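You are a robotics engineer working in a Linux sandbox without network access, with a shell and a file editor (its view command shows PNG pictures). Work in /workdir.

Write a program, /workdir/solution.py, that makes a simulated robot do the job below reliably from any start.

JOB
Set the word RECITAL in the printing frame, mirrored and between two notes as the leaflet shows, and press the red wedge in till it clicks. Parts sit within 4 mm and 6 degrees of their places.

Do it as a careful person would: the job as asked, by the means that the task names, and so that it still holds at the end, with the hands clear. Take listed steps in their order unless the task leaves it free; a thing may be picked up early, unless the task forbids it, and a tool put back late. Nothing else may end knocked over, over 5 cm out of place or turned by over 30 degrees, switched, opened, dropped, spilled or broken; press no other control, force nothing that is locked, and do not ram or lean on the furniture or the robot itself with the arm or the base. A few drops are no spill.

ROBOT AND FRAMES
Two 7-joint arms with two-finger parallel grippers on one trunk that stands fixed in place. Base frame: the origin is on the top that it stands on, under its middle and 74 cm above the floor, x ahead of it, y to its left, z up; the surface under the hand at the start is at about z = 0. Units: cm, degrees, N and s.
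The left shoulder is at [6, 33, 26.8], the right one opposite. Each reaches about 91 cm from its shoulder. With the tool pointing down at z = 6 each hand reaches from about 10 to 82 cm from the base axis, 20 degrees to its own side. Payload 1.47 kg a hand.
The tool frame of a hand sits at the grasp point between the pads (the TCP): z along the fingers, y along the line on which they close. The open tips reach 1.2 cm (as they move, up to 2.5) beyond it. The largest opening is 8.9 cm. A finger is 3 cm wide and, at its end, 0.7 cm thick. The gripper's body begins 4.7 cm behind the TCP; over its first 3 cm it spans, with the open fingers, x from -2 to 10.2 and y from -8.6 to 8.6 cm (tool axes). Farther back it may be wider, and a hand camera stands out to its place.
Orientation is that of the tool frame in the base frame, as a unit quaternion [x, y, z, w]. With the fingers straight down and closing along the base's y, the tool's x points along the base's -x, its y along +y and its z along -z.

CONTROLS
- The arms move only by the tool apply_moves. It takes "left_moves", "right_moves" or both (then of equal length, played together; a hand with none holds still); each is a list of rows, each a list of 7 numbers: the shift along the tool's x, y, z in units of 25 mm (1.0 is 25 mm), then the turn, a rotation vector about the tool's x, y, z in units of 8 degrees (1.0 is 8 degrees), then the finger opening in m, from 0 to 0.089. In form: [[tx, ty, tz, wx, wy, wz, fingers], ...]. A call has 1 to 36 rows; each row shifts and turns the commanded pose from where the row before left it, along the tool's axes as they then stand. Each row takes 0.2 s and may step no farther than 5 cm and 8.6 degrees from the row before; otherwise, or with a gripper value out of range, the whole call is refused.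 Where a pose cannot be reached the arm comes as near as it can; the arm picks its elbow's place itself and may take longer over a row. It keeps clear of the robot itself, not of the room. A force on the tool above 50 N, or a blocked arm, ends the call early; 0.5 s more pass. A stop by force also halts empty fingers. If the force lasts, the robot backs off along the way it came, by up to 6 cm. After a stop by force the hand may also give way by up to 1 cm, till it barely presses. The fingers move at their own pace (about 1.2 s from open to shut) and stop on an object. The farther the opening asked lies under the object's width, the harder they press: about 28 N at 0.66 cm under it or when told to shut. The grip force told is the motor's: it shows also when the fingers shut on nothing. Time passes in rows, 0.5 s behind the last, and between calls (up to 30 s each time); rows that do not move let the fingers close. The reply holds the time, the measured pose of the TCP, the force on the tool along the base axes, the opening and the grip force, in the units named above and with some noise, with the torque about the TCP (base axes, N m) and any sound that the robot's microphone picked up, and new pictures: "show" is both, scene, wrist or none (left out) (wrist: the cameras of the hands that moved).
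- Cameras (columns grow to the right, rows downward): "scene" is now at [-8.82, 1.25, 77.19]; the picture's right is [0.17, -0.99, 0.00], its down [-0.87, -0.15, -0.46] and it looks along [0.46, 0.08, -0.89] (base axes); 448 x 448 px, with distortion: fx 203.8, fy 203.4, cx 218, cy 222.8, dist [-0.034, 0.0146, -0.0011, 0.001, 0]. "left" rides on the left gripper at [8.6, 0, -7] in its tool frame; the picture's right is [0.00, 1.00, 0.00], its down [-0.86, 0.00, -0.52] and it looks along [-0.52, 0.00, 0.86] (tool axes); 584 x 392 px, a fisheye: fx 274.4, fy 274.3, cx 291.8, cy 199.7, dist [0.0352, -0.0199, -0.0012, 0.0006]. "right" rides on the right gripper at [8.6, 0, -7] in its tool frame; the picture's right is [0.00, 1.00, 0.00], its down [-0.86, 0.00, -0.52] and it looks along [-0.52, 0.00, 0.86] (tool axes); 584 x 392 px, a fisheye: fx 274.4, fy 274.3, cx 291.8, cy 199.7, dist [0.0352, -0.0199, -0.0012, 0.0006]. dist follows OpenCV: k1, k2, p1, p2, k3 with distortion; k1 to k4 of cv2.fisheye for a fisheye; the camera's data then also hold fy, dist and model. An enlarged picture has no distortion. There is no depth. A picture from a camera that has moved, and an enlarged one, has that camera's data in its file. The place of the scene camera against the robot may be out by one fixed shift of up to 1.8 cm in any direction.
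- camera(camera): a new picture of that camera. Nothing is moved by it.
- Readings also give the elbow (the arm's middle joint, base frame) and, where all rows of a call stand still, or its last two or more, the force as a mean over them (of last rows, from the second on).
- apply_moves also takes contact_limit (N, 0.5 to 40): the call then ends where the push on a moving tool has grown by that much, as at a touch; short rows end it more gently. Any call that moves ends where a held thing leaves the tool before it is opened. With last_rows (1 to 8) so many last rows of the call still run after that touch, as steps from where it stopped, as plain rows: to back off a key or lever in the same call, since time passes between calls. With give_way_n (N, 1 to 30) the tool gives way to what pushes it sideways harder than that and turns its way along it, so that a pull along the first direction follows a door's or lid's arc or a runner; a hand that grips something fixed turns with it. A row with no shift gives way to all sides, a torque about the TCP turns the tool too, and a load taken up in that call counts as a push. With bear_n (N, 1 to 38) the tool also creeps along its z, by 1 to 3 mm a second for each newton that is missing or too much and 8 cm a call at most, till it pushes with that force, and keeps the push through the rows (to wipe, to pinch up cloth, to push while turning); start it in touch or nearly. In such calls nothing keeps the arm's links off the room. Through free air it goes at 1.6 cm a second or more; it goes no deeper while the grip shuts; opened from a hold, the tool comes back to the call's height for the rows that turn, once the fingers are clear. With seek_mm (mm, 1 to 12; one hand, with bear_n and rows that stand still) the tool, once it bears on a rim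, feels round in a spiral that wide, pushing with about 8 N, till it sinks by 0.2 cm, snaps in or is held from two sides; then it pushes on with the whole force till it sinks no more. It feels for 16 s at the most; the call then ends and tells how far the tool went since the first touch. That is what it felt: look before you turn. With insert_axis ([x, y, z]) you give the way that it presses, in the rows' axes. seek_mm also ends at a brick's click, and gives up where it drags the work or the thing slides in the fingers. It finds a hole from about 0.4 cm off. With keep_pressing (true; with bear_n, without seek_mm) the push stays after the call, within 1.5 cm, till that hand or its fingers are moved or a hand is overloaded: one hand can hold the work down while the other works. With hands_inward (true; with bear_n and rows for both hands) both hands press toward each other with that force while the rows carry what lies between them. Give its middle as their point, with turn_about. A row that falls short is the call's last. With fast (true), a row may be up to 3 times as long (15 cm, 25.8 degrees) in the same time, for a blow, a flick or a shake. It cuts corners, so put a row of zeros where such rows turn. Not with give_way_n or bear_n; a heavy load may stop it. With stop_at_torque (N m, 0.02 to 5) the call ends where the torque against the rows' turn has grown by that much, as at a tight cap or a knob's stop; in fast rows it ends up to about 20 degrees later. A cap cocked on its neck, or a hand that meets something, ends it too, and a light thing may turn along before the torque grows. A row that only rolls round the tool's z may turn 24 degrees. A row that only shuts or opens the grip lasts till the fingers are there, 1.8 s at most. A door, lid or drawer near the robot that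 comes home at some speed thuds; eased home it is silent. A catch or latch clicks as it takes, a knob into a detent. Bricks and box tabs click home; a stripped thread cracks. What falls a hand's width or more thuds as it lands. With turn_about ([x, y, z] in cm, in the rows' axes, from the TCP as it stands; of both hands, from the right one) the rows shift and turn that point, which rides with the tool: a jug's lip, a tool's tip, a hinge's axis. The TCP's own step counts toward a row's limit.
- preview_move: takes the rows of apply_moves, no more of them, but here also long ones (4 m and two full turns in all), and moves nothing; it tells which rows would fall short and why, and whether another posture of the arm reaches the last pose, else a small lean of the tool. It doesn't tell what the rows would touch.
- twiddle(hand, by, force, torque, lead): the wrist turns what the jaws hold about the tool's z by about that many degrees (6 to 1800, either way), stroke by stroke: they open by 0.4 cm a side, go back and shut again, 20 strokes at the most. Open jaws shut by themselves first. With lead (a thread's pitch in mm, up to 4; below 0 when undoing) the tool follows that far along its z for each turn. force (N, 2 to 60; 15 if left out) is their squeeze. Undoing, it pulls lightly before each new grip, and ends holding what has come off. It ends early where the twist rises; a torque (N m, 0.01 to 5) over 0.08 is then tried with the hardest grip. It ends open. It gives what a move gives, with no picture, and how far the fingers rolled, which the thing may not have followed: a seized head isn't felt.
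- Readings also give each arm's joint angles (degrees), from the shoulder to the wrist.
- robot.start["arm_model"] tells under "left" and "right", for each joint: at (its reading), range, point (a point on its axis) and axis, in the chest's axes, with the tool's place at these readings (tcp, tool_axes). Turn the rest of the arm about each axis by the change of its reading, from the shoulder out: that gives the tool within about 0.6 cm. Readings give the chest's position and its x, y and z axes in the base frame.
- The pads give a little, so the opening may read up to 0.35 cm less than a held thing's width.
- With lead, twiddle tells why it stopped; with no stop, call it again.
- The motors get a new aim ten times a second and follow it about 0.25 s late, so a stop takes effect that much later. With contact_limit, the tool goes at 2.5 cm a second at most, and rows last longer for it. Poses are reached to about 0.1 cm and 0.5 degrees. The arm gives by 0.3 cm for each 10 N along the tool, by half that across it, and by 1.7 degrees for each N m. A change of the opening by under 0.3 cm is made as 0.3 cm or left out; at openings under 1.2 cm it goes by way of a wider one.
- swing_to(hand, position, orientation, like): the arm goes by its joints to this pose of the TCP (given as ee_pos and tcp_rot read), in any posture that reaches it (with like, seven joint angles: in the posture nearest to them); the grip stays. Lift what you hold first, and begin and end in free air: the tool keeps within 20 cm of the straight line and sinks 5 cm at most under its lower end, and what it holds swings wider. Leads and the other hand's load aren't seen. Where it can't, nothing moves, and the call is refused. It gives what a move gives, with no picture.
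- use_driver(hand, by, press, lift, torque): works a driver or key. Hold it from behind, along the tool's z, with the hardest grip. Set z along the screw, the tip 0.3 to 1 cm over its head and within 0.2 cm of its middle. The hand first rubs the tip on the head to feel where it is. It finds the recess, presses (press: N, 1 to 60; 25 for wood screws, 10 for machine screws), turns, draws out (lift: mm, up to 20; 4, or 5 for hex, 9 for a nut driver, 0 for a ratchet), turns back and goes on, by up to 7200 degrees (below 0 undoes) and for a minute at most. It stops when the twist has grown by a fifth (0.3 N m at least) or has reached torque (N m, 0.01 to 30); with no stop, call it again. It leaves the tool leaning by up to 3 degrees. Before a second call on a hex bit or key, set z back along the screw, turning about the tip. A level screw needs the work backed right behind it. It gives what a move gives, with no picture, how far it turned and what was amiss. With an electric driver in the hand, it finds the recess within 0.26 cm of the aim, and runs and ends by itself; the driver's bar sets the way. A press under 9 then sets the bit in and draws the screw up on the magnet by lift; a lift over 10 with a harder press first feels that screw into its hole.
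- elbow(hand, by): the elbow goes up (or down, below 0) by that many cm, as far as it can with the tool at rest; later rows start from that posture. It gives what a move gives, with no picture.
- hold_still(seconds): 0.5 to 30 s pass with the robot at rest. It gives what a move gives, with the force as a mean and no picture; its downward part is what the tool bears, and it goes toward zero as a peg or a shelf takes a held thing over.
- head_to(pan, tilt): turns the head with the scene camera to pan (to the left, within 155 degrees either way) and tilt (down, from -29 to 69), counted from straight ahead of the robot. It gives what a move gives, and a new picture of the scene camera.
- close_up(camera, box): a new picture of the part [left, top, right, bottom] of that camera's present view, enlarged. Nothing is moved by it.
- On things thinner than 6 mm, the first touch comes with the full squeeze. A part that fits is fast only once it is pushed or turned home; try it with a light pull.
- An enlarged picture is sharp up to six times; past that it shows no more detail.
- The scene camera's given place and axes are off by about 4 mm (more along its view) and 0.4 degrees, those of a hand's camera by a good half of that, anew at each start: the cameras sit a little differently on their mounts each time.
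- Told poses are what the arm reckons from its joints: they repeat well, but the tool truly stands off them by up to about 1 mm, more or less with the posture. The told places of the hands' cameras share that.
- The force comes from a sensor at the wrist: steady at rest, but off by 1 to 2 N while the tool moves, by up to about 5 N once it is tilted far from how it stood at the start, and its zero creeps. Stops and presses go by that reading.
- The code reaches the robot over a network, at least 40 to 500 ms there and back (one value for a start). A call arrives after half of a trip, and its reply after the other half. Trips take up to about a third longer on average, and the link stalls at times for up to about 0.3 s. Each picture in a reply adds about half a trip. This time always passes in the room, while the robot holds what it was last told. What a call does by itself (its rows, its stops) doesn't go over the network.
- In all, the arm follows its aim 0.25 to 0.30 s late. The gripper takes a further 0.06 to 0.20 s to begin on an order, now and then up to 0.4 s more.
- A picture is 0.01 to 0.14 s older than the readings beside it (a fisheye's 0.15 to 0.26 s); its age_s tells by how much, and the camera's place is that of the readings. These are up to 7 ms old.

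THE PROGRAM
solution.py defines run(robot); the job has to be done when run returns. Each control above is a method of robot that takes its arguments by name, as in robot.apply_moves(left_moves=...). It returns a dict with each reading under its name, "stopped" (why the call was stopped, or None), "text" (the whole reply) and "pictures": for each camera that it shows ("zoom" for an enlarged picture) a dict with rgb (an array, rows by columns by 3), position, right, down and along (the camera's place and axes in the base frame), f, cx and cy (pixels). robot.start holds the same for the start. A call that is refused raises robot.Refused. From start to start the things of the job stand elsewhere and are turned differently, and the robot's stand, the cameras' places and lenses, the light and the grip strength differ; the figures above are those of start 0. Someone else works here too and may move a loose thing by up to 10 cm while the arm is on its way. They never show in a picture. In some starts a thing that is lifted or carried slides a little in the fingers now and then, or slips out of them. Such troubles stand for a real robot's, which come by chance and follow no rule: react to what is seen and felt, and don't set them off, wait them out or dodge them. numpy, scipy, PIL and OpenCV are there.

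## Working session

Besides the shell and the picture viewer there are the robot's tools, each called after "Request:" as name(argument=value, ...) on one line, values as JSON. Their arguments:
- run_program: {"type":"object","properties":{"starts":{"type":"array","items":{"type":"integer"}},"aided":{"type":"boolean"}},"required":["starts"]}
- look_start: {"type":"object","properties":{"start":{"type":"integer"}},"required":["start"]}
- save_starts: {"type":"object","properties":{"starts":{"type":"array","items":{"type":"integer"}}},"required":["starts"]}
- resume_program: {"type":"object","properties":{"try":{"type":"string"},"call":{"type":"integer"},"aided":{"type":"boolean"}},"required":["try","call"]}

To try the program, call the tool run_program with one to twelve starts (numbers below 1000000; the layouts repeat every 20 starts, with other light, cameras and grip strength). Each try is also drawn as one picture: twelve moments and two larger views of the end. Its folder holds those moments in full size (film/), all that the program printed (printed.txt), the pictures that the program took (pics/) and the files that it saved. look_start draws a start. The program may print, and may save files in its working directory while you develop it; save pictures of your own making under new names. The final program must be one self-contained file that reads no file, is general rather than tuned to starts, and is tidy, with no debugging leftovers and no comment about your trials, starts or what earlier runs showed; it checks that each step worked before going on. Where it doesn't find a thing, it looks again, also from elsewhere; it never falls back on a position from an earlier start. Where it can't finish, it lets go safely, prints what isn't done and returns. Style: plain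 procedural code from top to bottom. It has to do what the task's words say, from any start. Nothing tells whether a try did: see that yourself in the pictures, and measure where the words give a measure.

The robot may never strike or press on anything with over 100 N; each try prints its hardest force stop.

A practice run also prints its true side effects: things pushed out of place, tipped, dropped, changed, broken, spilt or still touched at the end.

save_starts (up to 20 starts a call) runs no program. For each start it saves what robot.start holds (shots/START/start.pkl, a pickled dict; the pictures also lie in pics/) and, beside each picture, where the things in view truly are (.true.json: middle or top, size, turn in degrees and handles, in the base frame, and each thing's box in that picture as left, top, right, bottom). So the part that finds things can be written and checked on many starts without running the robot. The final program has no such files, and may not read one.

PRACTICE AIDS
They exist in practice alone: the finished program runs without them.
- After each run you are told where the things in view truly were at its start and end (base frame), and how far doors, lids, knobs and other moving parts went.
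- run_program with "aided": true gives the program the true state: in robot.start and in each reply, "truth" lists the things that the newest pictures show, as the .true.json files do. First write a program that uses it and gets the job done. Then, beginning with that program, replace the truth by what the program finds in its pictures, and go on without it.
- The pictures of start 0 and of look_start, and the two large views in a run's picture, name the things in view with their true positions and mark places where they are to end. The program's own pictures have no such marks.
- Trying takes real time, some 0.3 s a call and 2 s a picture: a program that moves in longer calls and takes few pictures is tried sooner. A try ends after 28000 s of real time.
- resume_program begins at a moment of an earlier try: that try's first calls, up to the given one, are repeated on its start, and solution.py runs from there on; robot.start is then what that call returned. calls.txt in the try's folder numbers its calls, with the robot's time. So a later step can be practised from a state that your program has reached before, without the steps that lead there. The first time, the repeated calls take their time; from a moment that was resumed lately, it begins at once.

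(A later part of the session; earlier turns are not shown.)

View /workdir/v/all0.png

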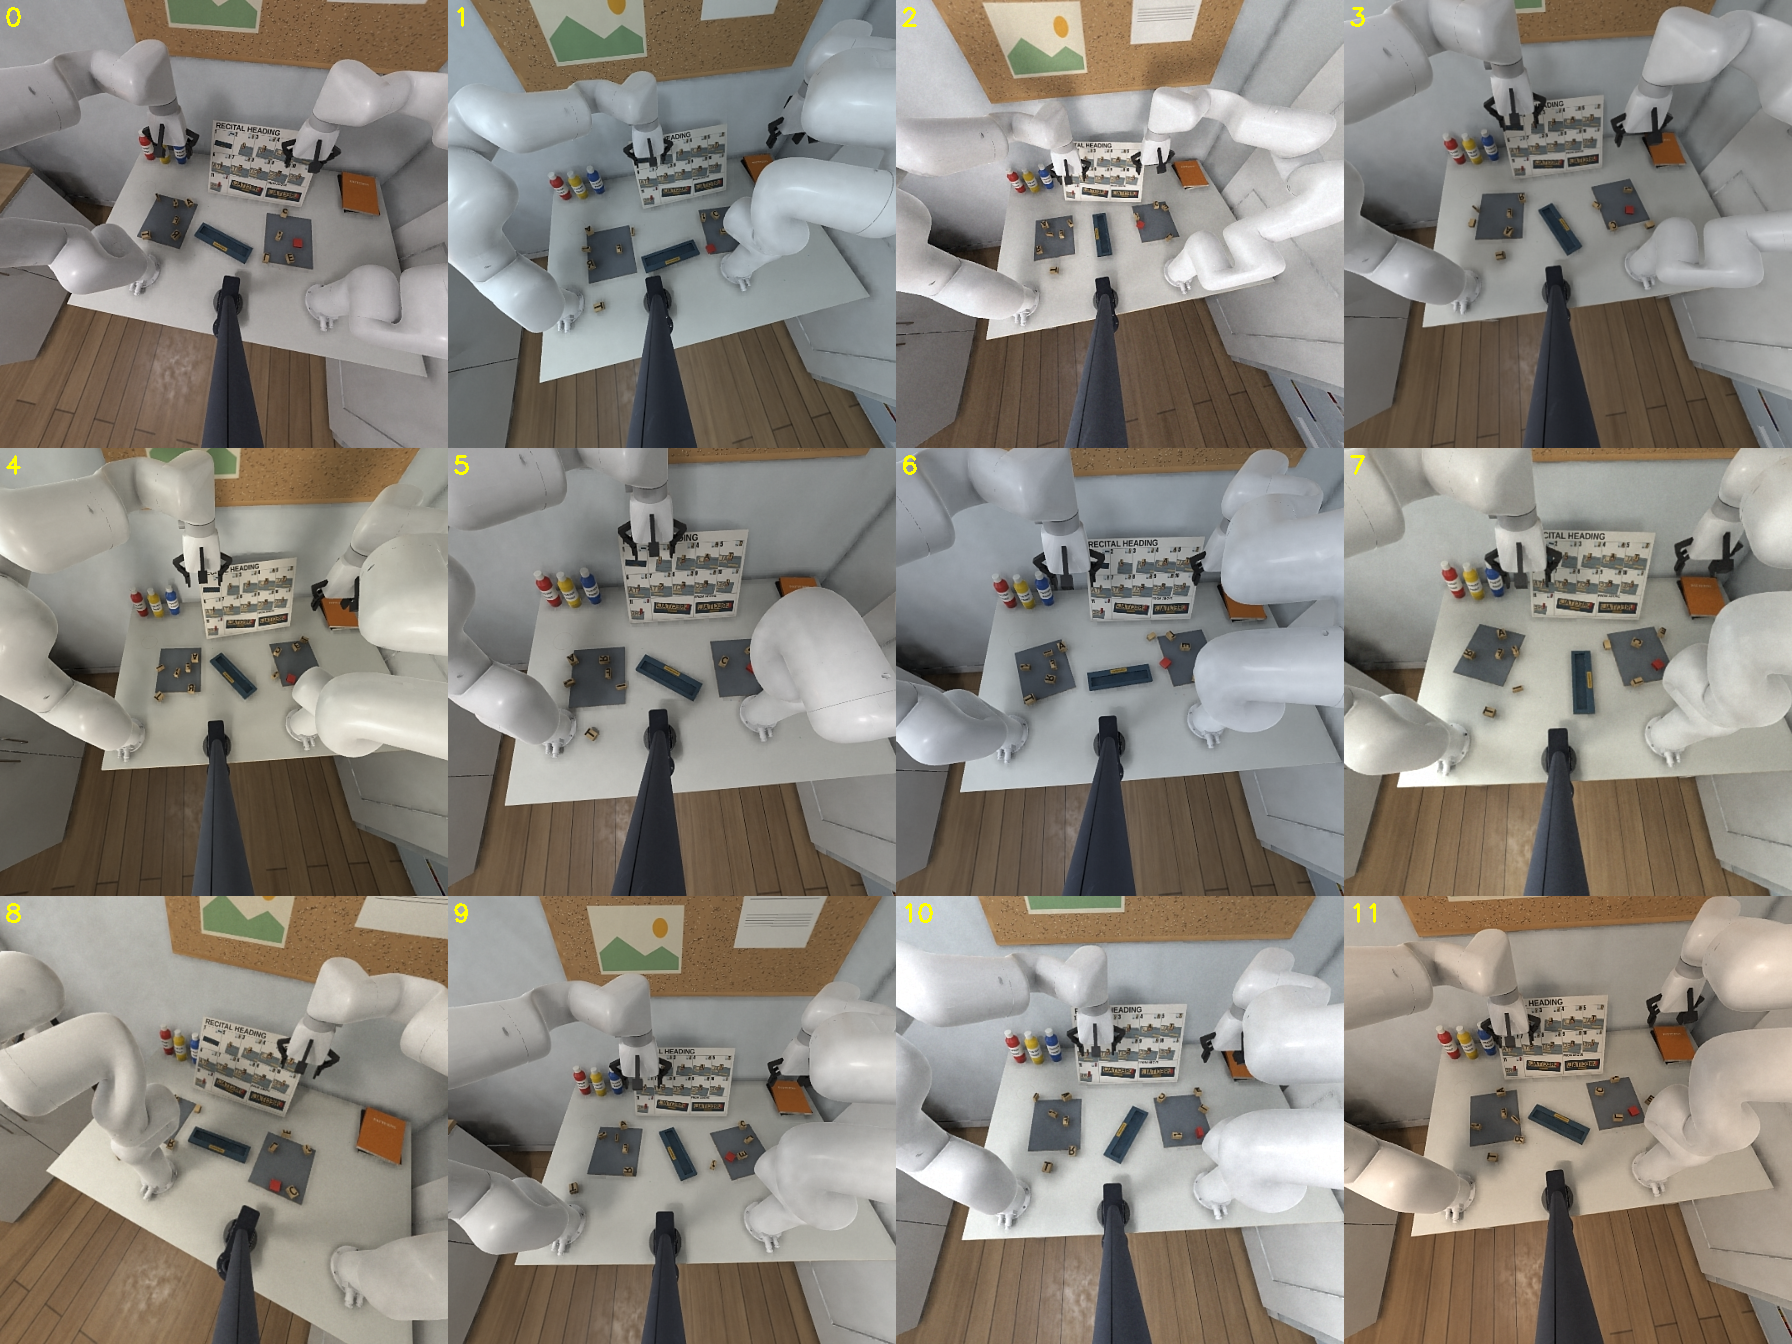

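Request:
look_start(start=2)

```text
clock: 0.0
left_ee_pos: [45.88, 6.05, 24.6]
left_tcp_rot: [0.001, 1.0, 0.0, 0.0]
left_wrist_force: [0.0, 0.0, 0.0]
left_ft_torque: [0.0, 0.0, 0.0]
left_grip_width: 8.88
left_finger_force: 0.0
left_joint angles: [28.7, 1.5, 5.4, 112.2, -0.1, 66.3, -145.9]
left_elbow: [11.01, 29.7, 56.0]
right_ee_pos: [43.13, -26.13, 26.97]
right_tcp_rot: [0.001, 1.0, 0.0, 0.0]
right_wrist_force: [0.0, 0.0, 0.0]
right_ft_torque: [0.0, 0.0, 0.0]
right_grip_width: 8.88
right_finger_force: 0.1
right_joint angles: [87.8, -46.4, -57.8, 126.5, -38.0, 84.2, -135.3]
right_elbow: [9.7, -52.5, 48.99]
chest position: [0.01, 0.0, 26.8]
chest axes: [[1.0, -0.0004, 0.0], [0.0004, 1.0, 0.0], [0.0, 0.0, 1.0]]
head pan, tilt: [-10.1, 59.1]
pictures: runs/002_start2/pics/000_scene.png, runs/002_start2/pics/000_right.png, runs/002_start2/pics/000_left.png
```

```bash
cd /workdir; cat > solution.py <<'EOF'
import numpy as np, cv2, pickle
from scipy.spatial.transform import Rotation as Rot
def run(robot):
    s=robot.start
    print(s.get('truth'))
    # move the hands away from the leaflet
    r=robot.apply_moves(left_moves=[[0.3,1.0,0,0,0,0,0.089]]*8,right_moves=[[0.3,-1.0,0,0,0,0,0.089]]*8,show='scene')
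    print(r['text'])
    for b in ([205,115,320,215],[208,120,283,195],[245,125,320,200],[208,150,283,225],[245,150,320,225],[186,205,261,280],[130,185,205,260],[250,200,325,275]):
        r=robot.close_up(camera='scene',box=b)
        p=r['pictures']['zoom']
        print({k:(v if k!='rgb' else v.shape) for k,v in p.items()})
    print(r['text'])
EOF
```

```text
(no output)
```

Request:
run_program(starts=[0], aided=true)

```text
start 0: the program ran to its end; ended at 8 s after 9 calls; force stops 0; side effects: none; picture: runs/003_start0/film.png
truly, at the start (base frame, cm): printing frame middle [22.4, 5.3, 0.8], turned -110.0 degrees; music note block middle [36.5, 28.7, 1.8], turned 112.0 degrees; letter l block middle [18.5, -11.8, 1.8], turned 85.0 degrees; letter a block middle [37.9, 22.9, 1.8], turned -45.0 degrees; letter t block middle [19.8, 36.3, 1.8], turned -158.0 degrees; letter i block middle [38.3, 37.4, 1.8], turned 124.0 degrees; letter c block middle [40.0, -18.3, 1.7], turned 78.0 degrees; letter e block middle [20.0, -20.8, 1.8], turned 111.0 degrees; letter r block middle [21.9, 24.4, 1.8], turned -119.0 degrees; music note block middle [28.7, -16.3, 1.8], turned 73.0 degrees; red locking wedge middle [26.9, -23.8, 1.4], turned 180.0 degrees; type setting leaflet middle [54.9, -4.9, 13.3], turned -91.0 degrees; letter f block middle [28.3, 26.0, 1.8], turned -97.0 degrees; second type board middle [28.5, -20.5, 0.3], turned -90.0 degrees; first type board middle [28.8, 30.0, 0.3], turned -97.0 degrees; blue paint bottle middle [63.0, 33.1, 7.8], turned -68.0 degrees
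truly, at the end (base frame, cm): printing frame middle [22.4, 5.3, 0.8], turned -110.0 degrees; music note block middle [36.5, 28.7, 1.8], turned 112.0 degrees; letter l block middle [18.5, -11.8, 1.8], turned 85.0 degrees; letter a block middle [37.9, 22.9, 1.8], turned -45.0 degrees; letter t block middle [19.8, 36.3, 1.8], turned -158.0 degrees; letter i block middle [38.3, 37.4, 1.8], turned 124.0 degrees; letter c block middle [40.0, -18.3, 1.7], turned 78.0 degrees; letter e block middle [20.0, -20.8, 1.8], turned 111.0 degrees; letter r block middle [21.9, 24.4, 1.8], turned -119.0 degrees; music note block middle [28.7, -16.3, 1.8], turned 73.0 degrees; red locking wedge middle [26.9, -23.8, 1.4], turned 180.0 degrees; second type board middle [28.5, -20.5, 0.3], turned -90.0 degrees; first type board middle [28.8, 30.0, 0.3], turned -97.0 degrees; letter f block middle [28.3, 26.0, 1.8], turned -97.0 degrees; orange jotter middle [56.5, -51.5, 1.8], turned -95.0 degrees; black jotter middle [56.5, -51.5, 0.6], turned -87.0 degrees
e: [0.02, 0.0, 0.0]
right_grip_width: 8.89
right_finger_force: 0.0
right_joint angles: [57.8, -53.4, -45.9, 136.9, -35.2, 86.9, -151.6]
right_elbow: [-2.21, -53.11, 47.2]
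left joints allow a turn about the tool's z of: [60.0, -360.0]
right joints allow a turn about the tool's z of: [360.0, -70.0]
chest position: [0.03, 0.01, 26.8]
chest axes: [[1.0, 0.0, 0.0], [0.0, 1.0, 0.0], [0.0, 0.0, 1.0]]
head pan, tilt: [9.9, 62.3]
{'position': array([-8.82,  1.25, 77.19]), 'right': array([ 0.1719, -0.9851,  0.    ]), 'down': array([-0.8723, -0.1522, -0.4647]), 'along': array([ 0.4577,  0.0799, -0.8855]), 'f': 785.0, 'cx': 50.5, 'cy': 449.3, 'age_s': 0.023, 'rgb': (448, 448, 3)}
{'position': array([-8.82,  1.25, 77.19]), 'right': array([ 0.1719, -0.9851,  0.    ]), 'down': array([-0.8723, -0.1522, -0.4647]), 'along': array([ 0.4577,  0.0799, -0.8855]), 'f': 1201.8, 'cx': 60.5, 'cy': 612.3, 'age_s': 0.028, 'rgb': (448, 448, 3)}
{'position': array([-8.82,  1.25, 77.19]), 'right': array([ 0.1719, -0.9851,  0.    ]), 'down': array([-0.8723, -0.1522, -0.4647]), 'along': array([ 0.4577,  0.0799, -0.8855]), 'f': 1199.2, 'cx': -158.9, 'cy': 582.2, 'age_s': 0.046, 'rgb': (448, 448, 3)}
{'position': array([-8.82,  1.25, 77.19]), 'right': array([ 0.1719, -0.9851,  0.    ]), 'down': array([-0.8723, -0.1522, -0.4647]), 'along': array([ 0.4577,  0.0799, -0.8855]), 'f': 1208.6, 'cx': 59.8, 'cy': 434.4, 'age_s': 0.02, 'rgb': (448, 448, 3)}
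{'position': array([-8.82,  1.25, 77.19]), 'right': array([ 0.1719, -0.9851,  0.    ]), 'down': array([-0.8723, -0.1522, -0.4647]), 'along': array([ 0.4577,  0.0799, -0.8855]), 'f': 1204.5, 'cx': -159.9, 'cy': 434.5, 'age_s': 0.021, 'rgb': (448, 448, 3)}
{'position': array([-8.82,  1.25, 77.19]), 'right': array([ 0.1719, -0.9851,  0.    ]), 'down': array([-0.8723, -0.1522, -0.4647]), 'along': array([ 0.4577,  0.0799, -0.8855]), 'f': 1209.9, 'cx': 191.4, 'cy': 105.9, 'age_s': 0.04, 'rgb': (448, 448, 3)}
{'position': array([-8.82,  1.25, 77.19]), 'right': array([ 0.1719, -0.9851,  0.    ]), 'down': array([-0.8723, -0.1522, -0.4647]), 'along': array([ 0.4577,  0.0799, -0.8855]), 'f': 1204.5, 'cx': 524.5, 'cy': 225.2, 'age_s': 0.028, 'rgb': (448, 448, 3)}
{'position': array([-8.82,  1.25, 77.19]), 'right': array([ 0.1719, -0.9851,  0.    ]), 'down': array([-0.8723, -0.1522, -0.4647]), 'along': array([ 0.4577,  0.0799, -0.8855]), 'f': 1201.8, 'cx': -188.8, 'cy': 135.7, 'age_s': 0.026, 'rgb': (448, 448, 3)}
5.90 times; it has an f, cx and cy of its own
```

```bash
cd /workdir; ls -R runs/003_start0 | head -60; head -c 3000 runs/003_start0/printed.txt; cat runs/003_start0/calls.txt; python3 -c "
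import cv2,glob,numpy as np
f=sorted(glob.glob('runs/003_start0/pics/*zoom*.png')); print(f)
ims=[cv2.imread(x) for x in f]
cv2.imwrite('v/z.png',np.vstack([np.hstack(ims[:4]),np.hstack(ims[4:8])]))
"
```

```text
runs/003_start0:
calls.txt
film
film.png
pics
printed.txt
solution.py

runs/003_start0/film:
00_0s.png
01_0s.png
02_2s.png
03_2s.png
04_2s.png
05_2s.png
06_7s.png
07_7s.png
08_7s.png
09_7s.png
10_8s.png
11_8s.png

runs/003_start0/pics:
000_left.json
000_left.png
000_right.json
000_right.png
000_scene.json
000_scene.png
001_scene.json
001_scene.png
002_zoom.json
002_zoom.png
003_zoom.json
003_zoom.png
004_zoom.json
004_zoom.png
005_zoom.json
005_zoom.png
006_zoom.json
006_zoom.png
007_zoom.json
007_zoom.png
008_zoom.json
008_zoom.png
009_zoom.json
009_zoom.png
[{'name': 'printing frame', 'centre': [22.4, 5.3, 0.8], 'size': [23.1, 6.9, 1.6], 'yaw': -110.0, 'tilt': 0, 'foot_top_z': [0.0, 1.6]}, {'name': 'music note block', 'centre': [36.5, 28.7, 1.8], 'size': [1.7, 3.4, 2.3], 'yaw': 112.0, 'tilt': 0, 'foot_top_z': [0.6, 2.9]}, {'name': 'letter l block', 'centre': [18.5, -11.8, 1.8], 'size': [2.0, 3.4, 2.3], 'yaw': 85.0, 'tilt': 0, 'foot_top_z': [0.6, 2.9]}, {'name': 'letter a block', 'centre': [37.9, 22.9, 1.8], 'size': [2.8, 3.4, 2.3], 'yaw': -45.0, 'tilt': 0, 'foot_top_z': [0.6, 2.9]}, {'name': 'letter t block', 'centre': [19.8, 36.3, 1.8], 'size': [2.6, 3.4, 2.3], 'yaw': -158.0, 'tilt': 0, 'foot_top_z': [0.6, 2.9]}, {'name': 'letter i block', 'centre': [38.3, 37.4, 1.8], 'size': [1.2, 3.4, 2.3], 'yaw': 124.0, 'tilt': 0, 'foot_top_z': [0.6, 2.9]}, {'name': 'letter c block', 'centre': [40.0, -18.3, 1.7], 'size': [2.3, 3.4, 2.3], 'yaw': 78.0, 'tilt': 17, 'foot_top_z': [0.0, 3.3]}, {'name': 'letter e block', 'centre': [20.0, -20.8, 1.8], 'size': [2.2, 3.4, 2.3], 'yaw':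 111.0, 'tilt': 0, 'foot_top_z': [0.6, 2.9]}, {'name': 'letter r block', 'centre': [21.9, 24.4, 1.8], 'size': [2.4, 3.4, 2.3], 'yaw': -119.0, 'tilt': 0, 'foot_top_z': [0.6, 2.9]}, {'name': 'music note block', 'centre': [28.7, -16.3, 1.8], 'size': [1.7, 3.4, 2.3], 'yaw': 73.0, 'tilt': 0, 'foot_top_z': [0.6, 2.9]}, {'name': 'red locking wedge', 'centre': [26.9, -23.8, 1.4], 'size': [1.6, 3.2, 3.4], 'yaw': 180.0, 'tilt': 90, 'foot_top_z': [0.6, 2.2]}, {'name': 'type setting leaflet', 'centre': [54.9, -4.9, 13.3], 'size': [42.0, 19.3, 26.5], 'yaw': -91.0, 'tilt': 0, 'foot_top_z': [0.0, 26.5]}, {'name': 'letter f block', 'centre': [28.3, 26.0, 1.8], 'size': [1.8, 3.4, 2.3], 'yaw': -97.0, 'tilt': 0, 'foot_top_z': [0.6, 2.9]}, {'name': 'second type board', 'centre': [28.5, -20.5, 0.3], 'size': [19.0, 22.0, 0.6], 'yaw': -90.0, 'tilt': 0, 'foot_top_z': [0.0, 0.6]}, {'name': 'first type board', 'centre': [28.8, 30.0, 0.3], 'size': [19.0, 22.0, 0.6], 'yaw': -97.0, 'tilt': 0, 'foot_top_z': [0.0, 0.6]}, {'name': 'blue paint bottle', 'centre': [63.0, 33.1, 7.8], 'size': [5.2, 5.2, 15.6], 'yaw': -68.0, 'tilt': 0, 'foot_top_z': [0.0, 15.6]}]
clock: 2.4
left_ee_pos: [33.3, 44.53, 29.22]
left_tcp_rot: [0.0, 1.0, -0.002, 0.001]
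left_wrist_force: [0.3, -0.2, 0.3]
left_ft_torque: [0.04, 0.04, -0.01]
left_grip_width: 8.89
left_finger_force: 0.0
left_joint angles: [42.8, -56.9, -42.4, 135.6, -34.3, 92.3, -165.5]
left_elbow: [-8.0, 50.82, 46.09]
right_ee_pos: [37.05, -36.93, 27.05]
right_tcp_rot: [0.0, 1.0, 0.001, 0.001]
right_wrist_force: [0.0, 0.0, -0.2]
right_ft_torque: [0.02, 0.0, 0.0]
right_grip_width: 8.89
right_finger_force: 0.0
right_joint angles: [57.8, -53.4, -45.9, 136.9, -35.2, 86.9, -151.6]
right_elbow: [-2.21, -53.11, 47.2]
left joints allow a turn about the tool's z of: [60.0, -360.0]
right joints allow a turn about the tool's z of: [360.0, -70.0]
chest position: [0.03, 0.01, 26.8]
chest axes: [[1.0, 0.0, 0.0], [0.0, 1.0, 0.0], [0.0, 0.0, 1.0]]
head 1 2.4 s apply_moves
2 3.0 s close_up
3 3.6 s close_up
4 4.3 s close_up
5 5.0 s close_up
6 5.6 s close_up
7 6.2 s close_up
8 6.8 s close_up
9 7.4 s close_up
['runs/003_start0/pics/002_zoom.png', 'runs/003_start0/pics/003_zoom.png', 'runs/003_start0/pics/004_zoom.png', 'runs/003_start0/pics/005_zoom.png', 'runs/003_start0/pics/006_zoom.png', 'runs/003_start0/pics/007_zoom.png', 'runs/003_start0/pics/008_zoom.png', 'runs/003_start0/pics/009_zoom.png']
```

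View /workdir/v/z.png

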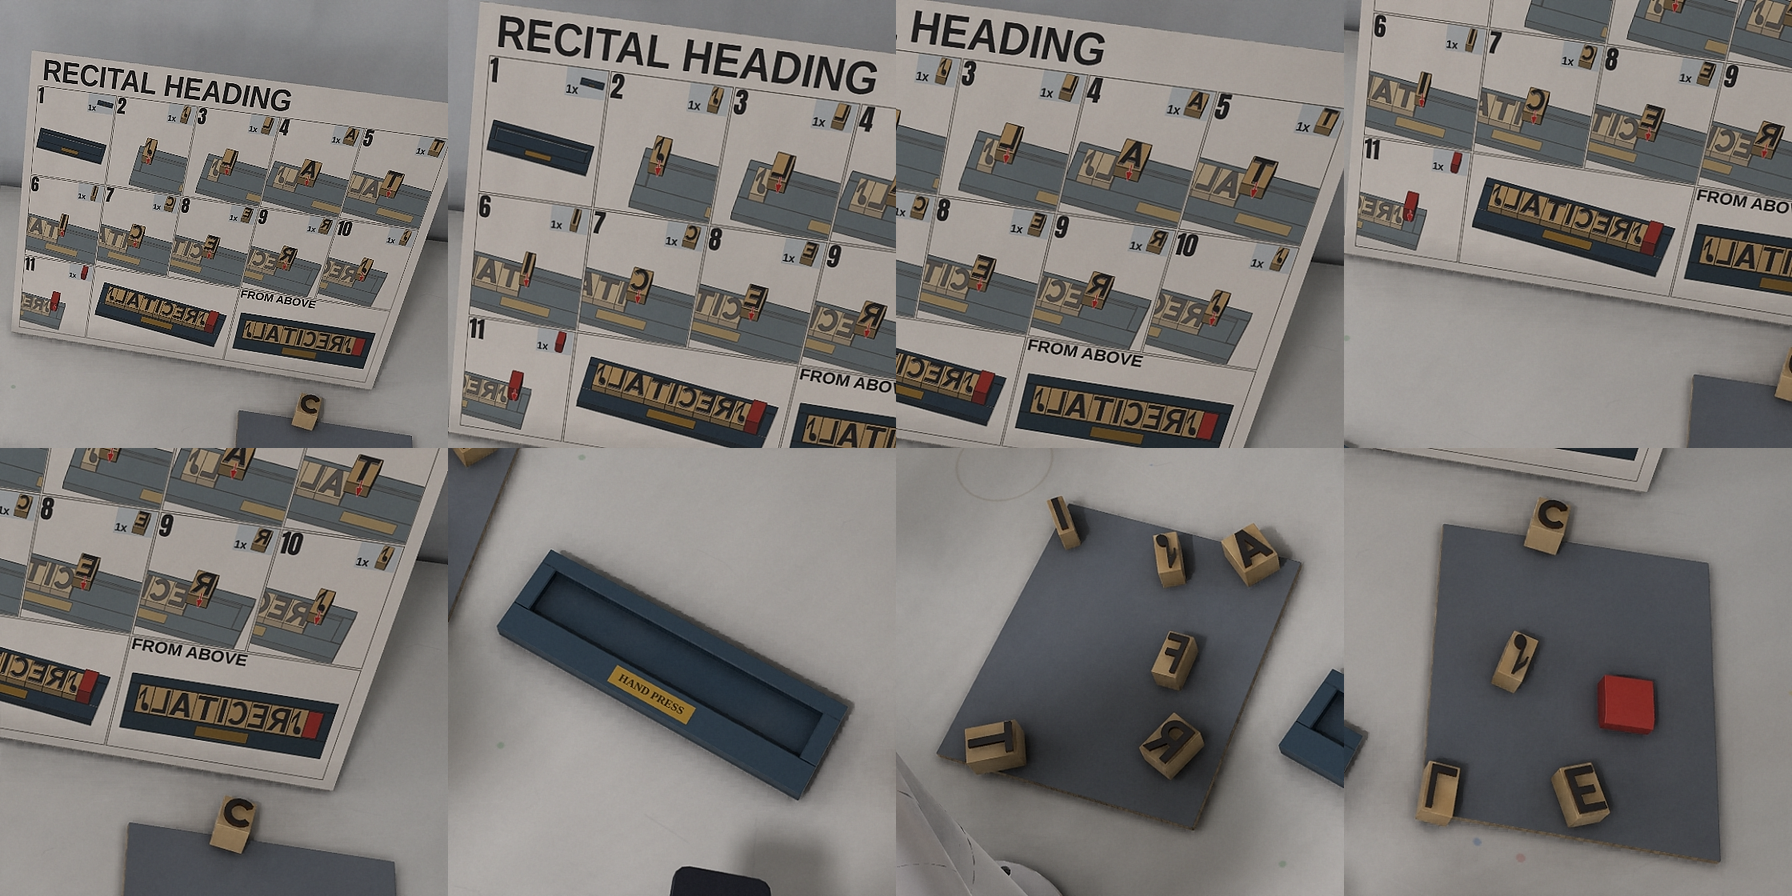

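View /workdir/runs/003_start0/film.png

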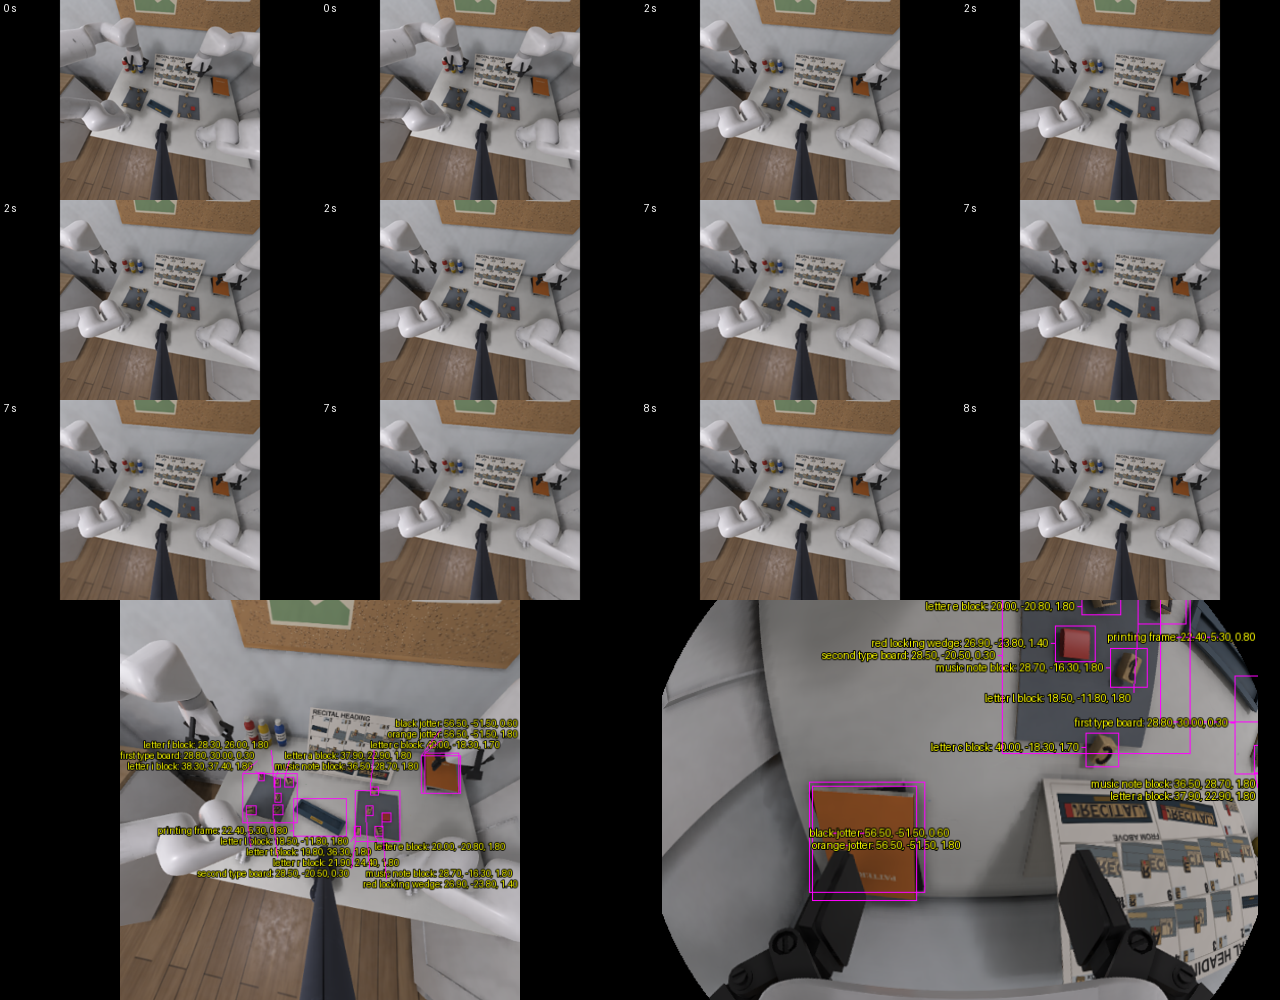

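```bash
cd /workdir; mkdir -p dev; cat > dev/xlib.py <<'EOF'
import numpy as np, cv2, pickle
from scipy.spatial.transform import Rotation as Rot
S={}
def pose(h):
    r=S['r']; return np.array(r[h+'_ee_pos'],float), Rot.from_quat(r[h+'_tcp_rot']).as_matrix()
def down(yaw,tilt=0):
    # yaw: heading of tool x ; tilt>0 lifts the camera side
    c,s=np.cos(np.radians(yaw)),np.sin(np.radians(yaw))
    R=np.array([[c,s,0],[s,-c,0],[0,0,-1.]])
    return R@Rot.from_euler('y',tilt,degrees=True).as_matrix()
def rows_to(p,R,p1,R1,g,step=3.5,ang=8):
    rv=Rot.from_matrix(R.T@R1).as_rotvec()
    n=int(max(1,np.ceil(np.linalg.norm(p1-p)/step),np.ceil(np.degrees(np.linalg.norm(rv))/ang)))
    out=[];d=(p1-p)/n;dR=Rot.from_rotvec(rv/n).as_matrix()
    for i in range(n):
        out.append([float(v) for v in list(R.T@d/2.5)+list(np.degrees(rv/n)/8)+[g/100]]);R=R@dR
    return out
def go(h,p1,R1,g=8.9,step=3.5,ang=8,still=0,**kw):
    p,R=pose(h)
    rows=rows_to(p,R,np.array(p1,float),R1,g,step,ang)+[[0,0,0,0,0,0,g/100]]*still
    while rows:
        S['r']=S['robot'].apply_moves(**{h+'_moves':rows[:36]},**kw);rows=rows[36:]
    p,R=pose(h)
    print(h,'go',np.round(p1,2),'err',np.round(p-p1,2),np.round(np.degrees(Rot.from_matrix(R.T@R1).as_rotvec()),2),S['r']['stopped'],S['r'][h+'_joint angles'],S['r'][h+'_wrist_force'],S['r'][h+'_grip_width'])
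    return S['r']
def fish(h,P):
    c=S['robot'].start['pictures'][h];p,R=pose(h)
    q=R.T@(np.array(P)-p)-np.array([8.6,0,-7])
    v=np.array([q[1],q@[-0.857,0,-0.516],q@[-0.516,0,0.857]])
    th=np.arctan2(np.hypot(v[0],v[1]),v[2]);k=c['dist']
    td=th*(1+k[0]*th**2+k[1]*th**4+k[2]*th**6+k[3]*th**8)
    u=v[:2]/max(1e-9,np.hypot(v[0],v[1]))*td
    return np.array([c['cx']+c['f']*u[0],c['cy']+c['fy']*u[1]]),np.linalg.norm(v)
def zoom(h,P,rad,tag=''):
    u,d=fish(h,P);w=274*rad/d
    box=[int(max(0,u[0]-w)),int(max(0,u[1]-w)),int(min(584,u[0]+w)),int(min(392,u[1]+w))]
    r=S['robot'].close_up(camera=h,box=box);z=r['pictures']['zoom']
    print('zoom',tag,box,z['rgb'].shape,z['f'],z['cx'],z['cy'],z['along'])
    S.setdefault('log',[]).append(dict(tag=tag,hand=h,pic=z,pose=pose(h),truth=r.get('truth')))
    return z
def look(h,P,yaw,tilt=0,dist=15,rad=3,tag='',g=8.9):
    R=down(yaw,tilt);cam=np.array(P)-dist*R@np.array([-0.516,0,0.857])
    go(h,cam-R@np.array([8.6,0,-7]),R,g,still=2)
    return zoom(h,P,rad,tag)
def dump(): pickle.dump(S['log'],open('log.pkl','wb'))
def init(robot): S.clear();S['robot']=robot;S['r']=robot.start;S['log']=[]
def thing(n,i=0): return [t for t in S['robot'].start['truth'] if n in t['name']][i]
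EOF
cat > dev/e1.py <<'EOF'
def run(robot):
    init(robot)
    go('left',[30,45,29],down(200))
    go('right',[35,-20,30],down(180))
    r=robot.camera(camera='right'); print({k:(v if k!='rgb' else v.shape) for k,v in r['pictures']['right'].items()})
    go('right',[38,-16,16],down(180,-25),still=2,show='wrist')
    zoom('right',[47,-18,3],7,'leaf')
    zoom('right',[47,-6,3],7,'leaf')
    w=thing('wedge')['centre']
    go('right',[28,-22,16],down(180))
    for yaw in (180,90,0,-90):
        look('right',w,yaw,0,15,3,'wedge%d'%yaw)
    f=np.array(thing('frame')['centre']);a=np.radians(-110);ex=np.array([np.cos(a),np.sin(a),0])
    go('right',[25,-10,16],down(-20))
    look('right',f,-20,0,24,13,'frame')
    look('right',f+ex*9,-20,0,15,4.5,'frameR')
    look('right',f+ex*9,70,0,15,4.5,'frameR')
    look('right',f-ex*9,70,0,15,4.5,'frameL')
    look('right',f-ex*9,-20,0,15,4.5,'frameL')
    look('right',f-ex*9,-110,0,15,4.5,'frameL')
    print(robot.preview_move(right_moves=[[0,0,-4,0,0,0,0.05],[0,0,0,0,0,20,0.05],[30,0,0,0,0,0,0.05]]))
    go('right',[25,-10,16],down(-20),0,still=8,show='both')
    go('right',[25,-10,16],down(-20),3.4,still=8,show='wrist')
    dump()
EOF
cat dev/xlib.py dev/e1.py > solution.py
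```

```text
(no output)
```

Request:
run_program(starts=[0], aided=true)

```text
start 0: the program ran to its end; ended at 60 s after 31 calls; force stops 0; side effects: none; picture: runs/004_start0/film.png
truly, at the start (base frame, cm): printing frame middle [22.4, 5.3, 0.8], turned -110.0 degrees; music note block middle [36.5, 28.7, 1.8], turned 112.0 degrees; letter l block middle [18.5, -11.8, 1.8], turned 85.0 degrees; letter a block middle [37.9, 22.9, 1.8], turned -45.0 degrees; letter t block middle [19.8, 36.3, 1.8], turned -158.0 degrees; letter i block middle [38.3, 37.4, 1.8], turned 124.0 degrees; letter c block middle [40.0, -18.3, 1.7], turned 78.0 degrees; letter e block middle [20.0, -20.8, 1.8], turned 111.0 degrees; letter r block middle [21.9, 24.4, 1.8], turned -119.0 degrees; music note block middle [28.7, -16.3, 1.8], turned 73.0 degrees; red locking wedge middle [26.9, -23.8, 1.4], turned 180.0 degrees; type setting leaflet middle [54.9, -4.9, 13.3], turned -91.0 degrees; letter f block middle [28.3, 26.0, 1.8], turned -97.0 degrees; second type board middle [28.5, -20.5, 0.3], turned -90.0 degrees; first type board middle [28.8, 30.0, 0.3], turned -97.0 degrees; blue paint bottle middle [63.0, 33.1, 7.8], turned -68.0 degrees
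truly, at the end (base frame, cm): printing frame middle [22.4, 5.3, 0.8], turned -110.0 degrees; music note block middle [36.5, 28.7, 1.8], turned 112.0 degrees; letter l block middle [18.5, -11.8, 1.8], turned 85.0 degrees; letter a block middle [37.9, 22.9, 1.8], turned -45.0 degrees; letter t block middle [19.8, 36.3, 1.8], turned -158.0 degrees; letter i block middle [38.3, 37.4, 1.8], turned 124.0 degrees; letter c block middle [40.0, -18.3, 1.7], turned 78.0 degrees; letter e block middle [20.0, -20.8, 1.8], turned 111.0 degrees; letter r block middle [21.9, 24.4, 1.8], turned -119.0 degrees; music note block middle [28.7, -16.3, 1.8], turned 73.0 degrees; red locking wedge middle [26.9, -23.8, 1.4], turned 180.0 degrees; second type board middle [28.5, -20.5, 0.3], turned -90.0 degrees; type setting leaflet middle [54.9, -4.9, 13.3], turned -91.0 degrees; first type board middle [28.8, 30.0, 0.3], turned -97.0 degrees; letter f block middle [28.3, 26.0, 1.8], turned -97.0 degrees; yellow paint bottle middle [61.8, 41.3, 7.8], turned -82.0 degrees
 last pose from here)", 'truth': [{'name': 'printing frame', 'centre': [22.4, 5.3, 0.8], 'size': [23.1, 6.9, 1.6], 'yaw': -110.0, 'tilt': 0, 'foot_top_z': [0.0, 1.6]}, {'name': 'music note block', 'centre': [36.5, 28.7, 1.8], 'size': [1.7, 3.4, 2.3], 'yaw': 112.0, 'tilt': 0, 'foot_top_z': [0.6, 2.9]}, {'name': 'letter l block', 'centre': [18.5, -11.8, 1.8], 'size': [2.0, 3.4, 2.3], 'yaw': 85.0, 'tilt': 0, 'foot_top_z': [0.6, 2.9]}, {'name': 'letter a block', 'centre': [37.9, 22.9, 1.8], 'size': [2.8, 3.4, 2.3], 'yaw': -45.0, 'tilt': 0, 'foot_top_z': [0.6, 2.9]}, {'name': 'letter t block', 'centre': [19.8, 36.3, 1.8], 'size': [2.6, 3.4, 2.3], 'yaw': -158.0, 'tilt': 0, 'foot_top_z': [0.6, 2.9]}, {'name': 'letter i block',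 'centre': [38.3, 37.4, 1.8], 'size': [1.2, 3.4, 2.3], 'yaw': 124.0, 'tilt': 0, 'foot_top_z': [0.6, 2.9]}, {'name': 'letter c block', 'centre': [40.0, -18.3, 1.7], 'size': [2.3, 3.4, 2.3], 'yaw': 78.0, 'tilt': 17, 'foot_top_z': [0.0, 3.3]}, {'name': 'letter e block', 'centre': [20.0, -20.8, 1.8], 'size': [2.2, 3.4, 2.3], 'yaw': 111.0, 'tilt': 0, 'foot_top_z': [0.6, 2.9]}, {'name': 'letter r block', 'centre': [21.9, 24.4, 1.8], 'size': [2.4, 3.4, 2.3], 'yaw': -119.0, 'tilt': 0, 'foot_top_z': [0.6, 2.9]}, {'name': 'music note block', 'centre': [28.7, -16.3, 1.8], 'size': [1.7, 3.4, 2.3], 'yaw': 73.0, 'tilt': 0, 'foot_top_z': [0.6, 2.9]}, {'name': 'red locking wedge', 'centre': [26.9, -23.8, 1.4], 'size': [1.6, 3.2, 3.4], 'yaw': 180.0, 'tilt': 90, 'foot_top_z': [0.6, 2.2]}, {'name': 'letter f block', 'centre': [28.3, 26.0, 1.8], 'size': [1.8, 3.4, 2.3], 'yaw': -97.0, 'tilt': 0, 'foot_top_z': [0.6, 2.9]}, {'name': 'first type board', 'centre': [28.8, 30.0, 0.3], 'size': [19.0, 22.0, 0.6], 'yaw': -97.0, 'tilt': 0, 'foot_top_z': [0.0, 0.6]}, {'name': 'type setting leaflet', 'centre': [54.9, -4.9, 13.3], 'size': [42.0, 19.3, 26.5], 'yaw': -91.0, 'tilt': 0, 'foot_top_z': [0.0, 26.5]}, {'name': 'second type board', 'centre': [28.5, -20.5, 0.3], 'size': [19.0, 22.0, 0.6], 'yaw': -90.0, 'tilt': 0, 'foot_top_z': [0.0, 0.6]}, {'name': 'yellow paint bottle', 'centre': [61.8, 41.3, 7.8], 'size': [5.2, 5.2, 15.6], 'yaw': -82.0, 'tilt': 0, 'foot_top_z': [0.0, 15.6]}], 'pictures': {}}
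right go [ 25 -10  16] err [ 0.01  0.05 -0.04] [-0.23  0.04  0.08] None [79.1, -33.3, -28.3, 155.7, -18.3, 55.5, 85.4] [0.1, -0.1, 0.0] 0.0
right go [ 25 -10  16] err [0.01 0.02 0.04] [ 0.21 -0.15  0.08] None [79.1, -33.0, -28.0, 155.4, -18.3, 56.0, 85.6] [0.0, -0.1, -0.2] 3.38
```

```bash
cd /workdir; cut -c1-900 runs/004_start0/printed.txt | cut -c1-700; ls runs/004_start0 runs/004_start0/pics | grep -v json | tr '\n' ' '; cat > dev/mont.py <<'EOF'
import cv2,sys,numpy as np
def mont(ims,out,cols=4,size=448):
    o=[]
    for im in ims:
        if isinstance(im,str): im=cv2.imread(im)
        s=size/max(im.shape[:2]);im=cv2.resize(im,None,fx=s,fy=s,interpolation=cv2.INTER_AREA if s<1 else cv2.INTER_LINEAR)
        c=np.zeros((size,size,3),np.uint8);c[:im.shape[0],:im.shape[1]]=im[:size,:size];o.append(c)
    while len(o)%cols:o.append(np.zeros_like(o[0]))
    cv2.imwrite(out,np.vstack([np.hstack(o[i:i+cols]) for i in range(0,len(o),cols)]))
if __name__=='__main__': mont(sys.argv[4:],sys.argv[1],int(sys.argv[2]),int(sys.argv[3]))
EOF
python3 dev/mont.py v/z.png 4 448 runs/004_start0/pics/*zoom.png
```

```text
left go [30 45 29] err [ 0.01  0.07 -0.03] [-0.15  0.21  0.04] None [16.8, -51.0, -29.5, 141.2, -22.6, 85.9, -161.1] [0.3, -0.4, -0.1] 8.89
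right go [ 35 -20  30] err [ 0.   -0.02 -0.03] [ 0.    0.23 -0.11] None [73.5, -41.8, -35.8, 133.1, -23.2, 83.3, -131.9] [0.3, 0.2, -0.1] 8.89
{'position': array([ 26.42, -20.  ,  37.03]), 'right': array([ 3.0e-04,  1.0e+00, -1.1e-03]), 'down': array([8.560e-01, 3.000e-04, 5.169e-01]), 'along': array([ 0.5169, -0.0011, -0.856 ]), 'f': 274.4, 'cx': 291.8, 'cy': 199.7, 'fy': 274.3, 'dist': array([ 0.0352, -0.0199, -0.0012,  0.0006]), 'model': 'fisheye', 'age_s': 0.18, 'rgb': (392, 584, 3)}
right go [ 38 -16  16] err [-0.03  0.02  0.01] [ 0.   -0.04  0.  ] None [64.8, -32.4, -33.9, 159.8, -54.4, 38.1, -106.7] [0.1, -0.3, 0.6] 8.89
zoom leaf [194, 102, 345, 253] (584, 584, 3) 987.9 381.8 381.6 [ 0.8284  0.0011 -0.5602]
zoom leaf [324, 108, 466, 249] (584, 584, 3) 911.7 -107.7 379.2 [ 0.8284  0.001  -0.5601]
right go [ 28 -22  16] err [ 0.04 -0.02  0.1 ] [ 0.34 -0.    0.23] None [65.6, -53.8, -38.0, 162.6, -32.1, 67.8, -126.2] [0.2, 0.1, 0.4] 8.89
right go [ 27.76 -23.8    7.26] err [-0.08 -0.13 -0.05] [-0.34 -0.11  0.11] None [62.5, -42.5, -50.6, 171.6, -44.6, 48.6, -126.3] [-0.1, -0.1, 0.0] 8.89
zoom wedge180 [240, 146, 349, 256] (584, 584, 3) 1418.7 277.3 284.9 [ 0.515  -0.0035 -0.8572]
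right go [ 26.9  -24.66   7.26] err [ 0.    0.07 -0.05] [-0.08  0.08 -0.32] None [45.3, -38.4, -32.1, 175.1, -29.2, 42.7, -48.2] [-0.1, 0.1, -0.1] 8.89
zoom wedge90 [237, 146, 346, 255] (584, 584, 3) 1434.9 293.5 287.5 [-0.0034 -0.5197 -0.8543]
right go [ 26.04 -23.8    7.26] err [-0.01 -0.05 -0.07] [ 0.11 -0.11  0.11] None [32.2, -37.1, -11.0, 177.2, -10.5, 39.9, 31.5] [0.0, -0.1, 0.2] 8.89
zoom wedge0 [235, 145, 345, 255] (584, 584, 3) 1418.7 301.4 290.2 [-0.5165 -0.0036 -0.8562]
right go [ 26.9  -22.94   7.26] err [ 0.06 -0.    0.06] [0.08 0.24 0.16] None [18.9, -33.1, 9.0, 174.9, 8.3, 38.2, 109.8] [-0.2, -0.2, 0.0] 8.89
zoom wedge-90 [238, 144, 347, 253] (584, 584, 3) 1433.3 288.1 298.5 [-0.0052  0.5189 -0.8548]
right go [ 25 -10  16] err [-0.06  0.05  0.05] [ 0.34 -0.06  0.08] None [41.8, -29.7, 8.7, 155.8, 5.2, 54.0, 66.2] [0.0, -0.1, -0.2] 8.89
right go [25.96  4.01 14.37] err [ 0.06 -0.05 -0.04] [-0.25 -0.07 -0.15] None [42.8, -3.0, 18.7, 135.2, 1.3, 47.4, 80.7] [0.0, -0.3, 0.0] 8.89
zoom frame [144, 52, 440, 349] (584, 584, 3) 438.8 291.3 289.8 [-0.4839  0.1811 -0.8562]
right go [18.51 -2.86  6.66] err [-0.02  0.07  0.06] [-0.07  0.25 -0.04] None [46.6, -9.7, 22.0, 157.5, 7.5, 31.7, 81.8] [0.2, 0.1, 0.0] 8.89
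zoom frameR [210, 115, 375, 280] (584, 584, 3) 916.4 289.0 299.9 [-0.4917  0.1781 -0.8524]
right go [19.03 -3.97  6.66] err [ 0.01  0.01 -0.03] [-0.04  0.25 -0.2 ] None [58.9, -10.4, 7.4, 159.0, 2.5, 31.6, -5.8] [-0.1, 0.1, 0.1] 8.89
zoom frameR [209, 117, 373, 282] (584, 584, 3) 917.1 294.8 292.6 [-0.1799 -0.4896 -0.8532]
right go [25.18 12.95  6.66] err [-0.05  0.    0.06] [ 0.2  -0.28 -0.2 ] None [58.9, 18.8, 8.7, 121.9, -4.7, 39.4, 1.0] [0.0, -0.1, -0.1] 8.89
zoom frameL [210, 117, 374, 281] (584, 584, 3) 923.8 290.9 294.4 [-0.1754 -0.4841 -0.8573]
right go [24.67 14.05  6.66] err [-0.04  0.01 -0.06] [0.13 0.09 0.42] None [74.2, 20.3, -6.0, 119.6, 3.4, 40.3, 85.6] [0.1, -0.2, 0.1] 8.89
zoom frameL [209, 116, 374, 281] (584, 584, 3) 917.1 293.1 296.3 [-0.4902  0.1708 -0.8547]
right go [25.77 14.57  6.66] err [ 0.02 -0.04 -0.04] [-0.07  0.09 -0.04] None [86.4, 22.7, -19.9, 117.6, 11.5, 41.4, 169.3] [-0.1, 0.0, -0.1] 8.89
zoom frameL [210, 118, 374, 282] (584, 584, 3) 923.1 290.9 290.7 [ 0.1757  0.487  -0.8555]
{'stopped': None, 'text': "right hand would fall short: row 2, 3 (row 2: the arm would meet the robot's body; short by 0.0 cm and 126.0 degrees; no clear posture reaches the last pose from here)", 'right hand would fall short': "row 2, 3 (row 2: the arm would meet the robot's body; short by 0.0 cm and 126.0 degrees; no clear posture reaches the last pose from here)", 'truth': [{'name': 'printing frame', 'centre': [22.4, 5.3, 0.8], 'size': [23.1, 6.9, 1.6], 'yaw': -110.0, 'tilt': 0, 'foot_top_z': [0.0, 1.6]}, {'name': 'music note block', 'centre': [36.5, 28.7, 1.8], 'size': [1.7, 3.4, 2.3], 'yaw': 112.0, 'tilt': 0, 'foot_top_z': [0.6, 2.9]}, {'name': 'letter l block', 'centre': [18.5, -11.8, 
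right go [ 25 -10  16] err [ 0.01  0.05 -0.04] [-0.23  0.04  0.08] None [79.1, -33.3, -28.3, 155.7, -18.3, 55.5, 85.4] [0.1, -0.1, 0.0] 0.0
right go [ 25 -10  16] err [0.01 0.02 0.04] [ 0.21 -0.15  0.08] None [79.1, -33.0, -28.0, 155.4, -18.3, 56.0, 85.6] [0.0, -0.1, -0.2] 3.38
runs/004_start0: calls.txt film film.png log.pkl pics printed.txt solution.py  runs/004_start0/pics: 000_left.png 000_right.png 000_scene.png 003_right.png 004_right.png 006_zoom.png 007_zoom.png 010_zoom.png 013_zoom.png 016_zoom.png 018_zoom.png 022_zoom.png 025_zoom.png 027_zoom.png 030_zoom.png 032_zoom.png 035_zoom.png 037_right.png 037_scene.png 038_right.png 
```

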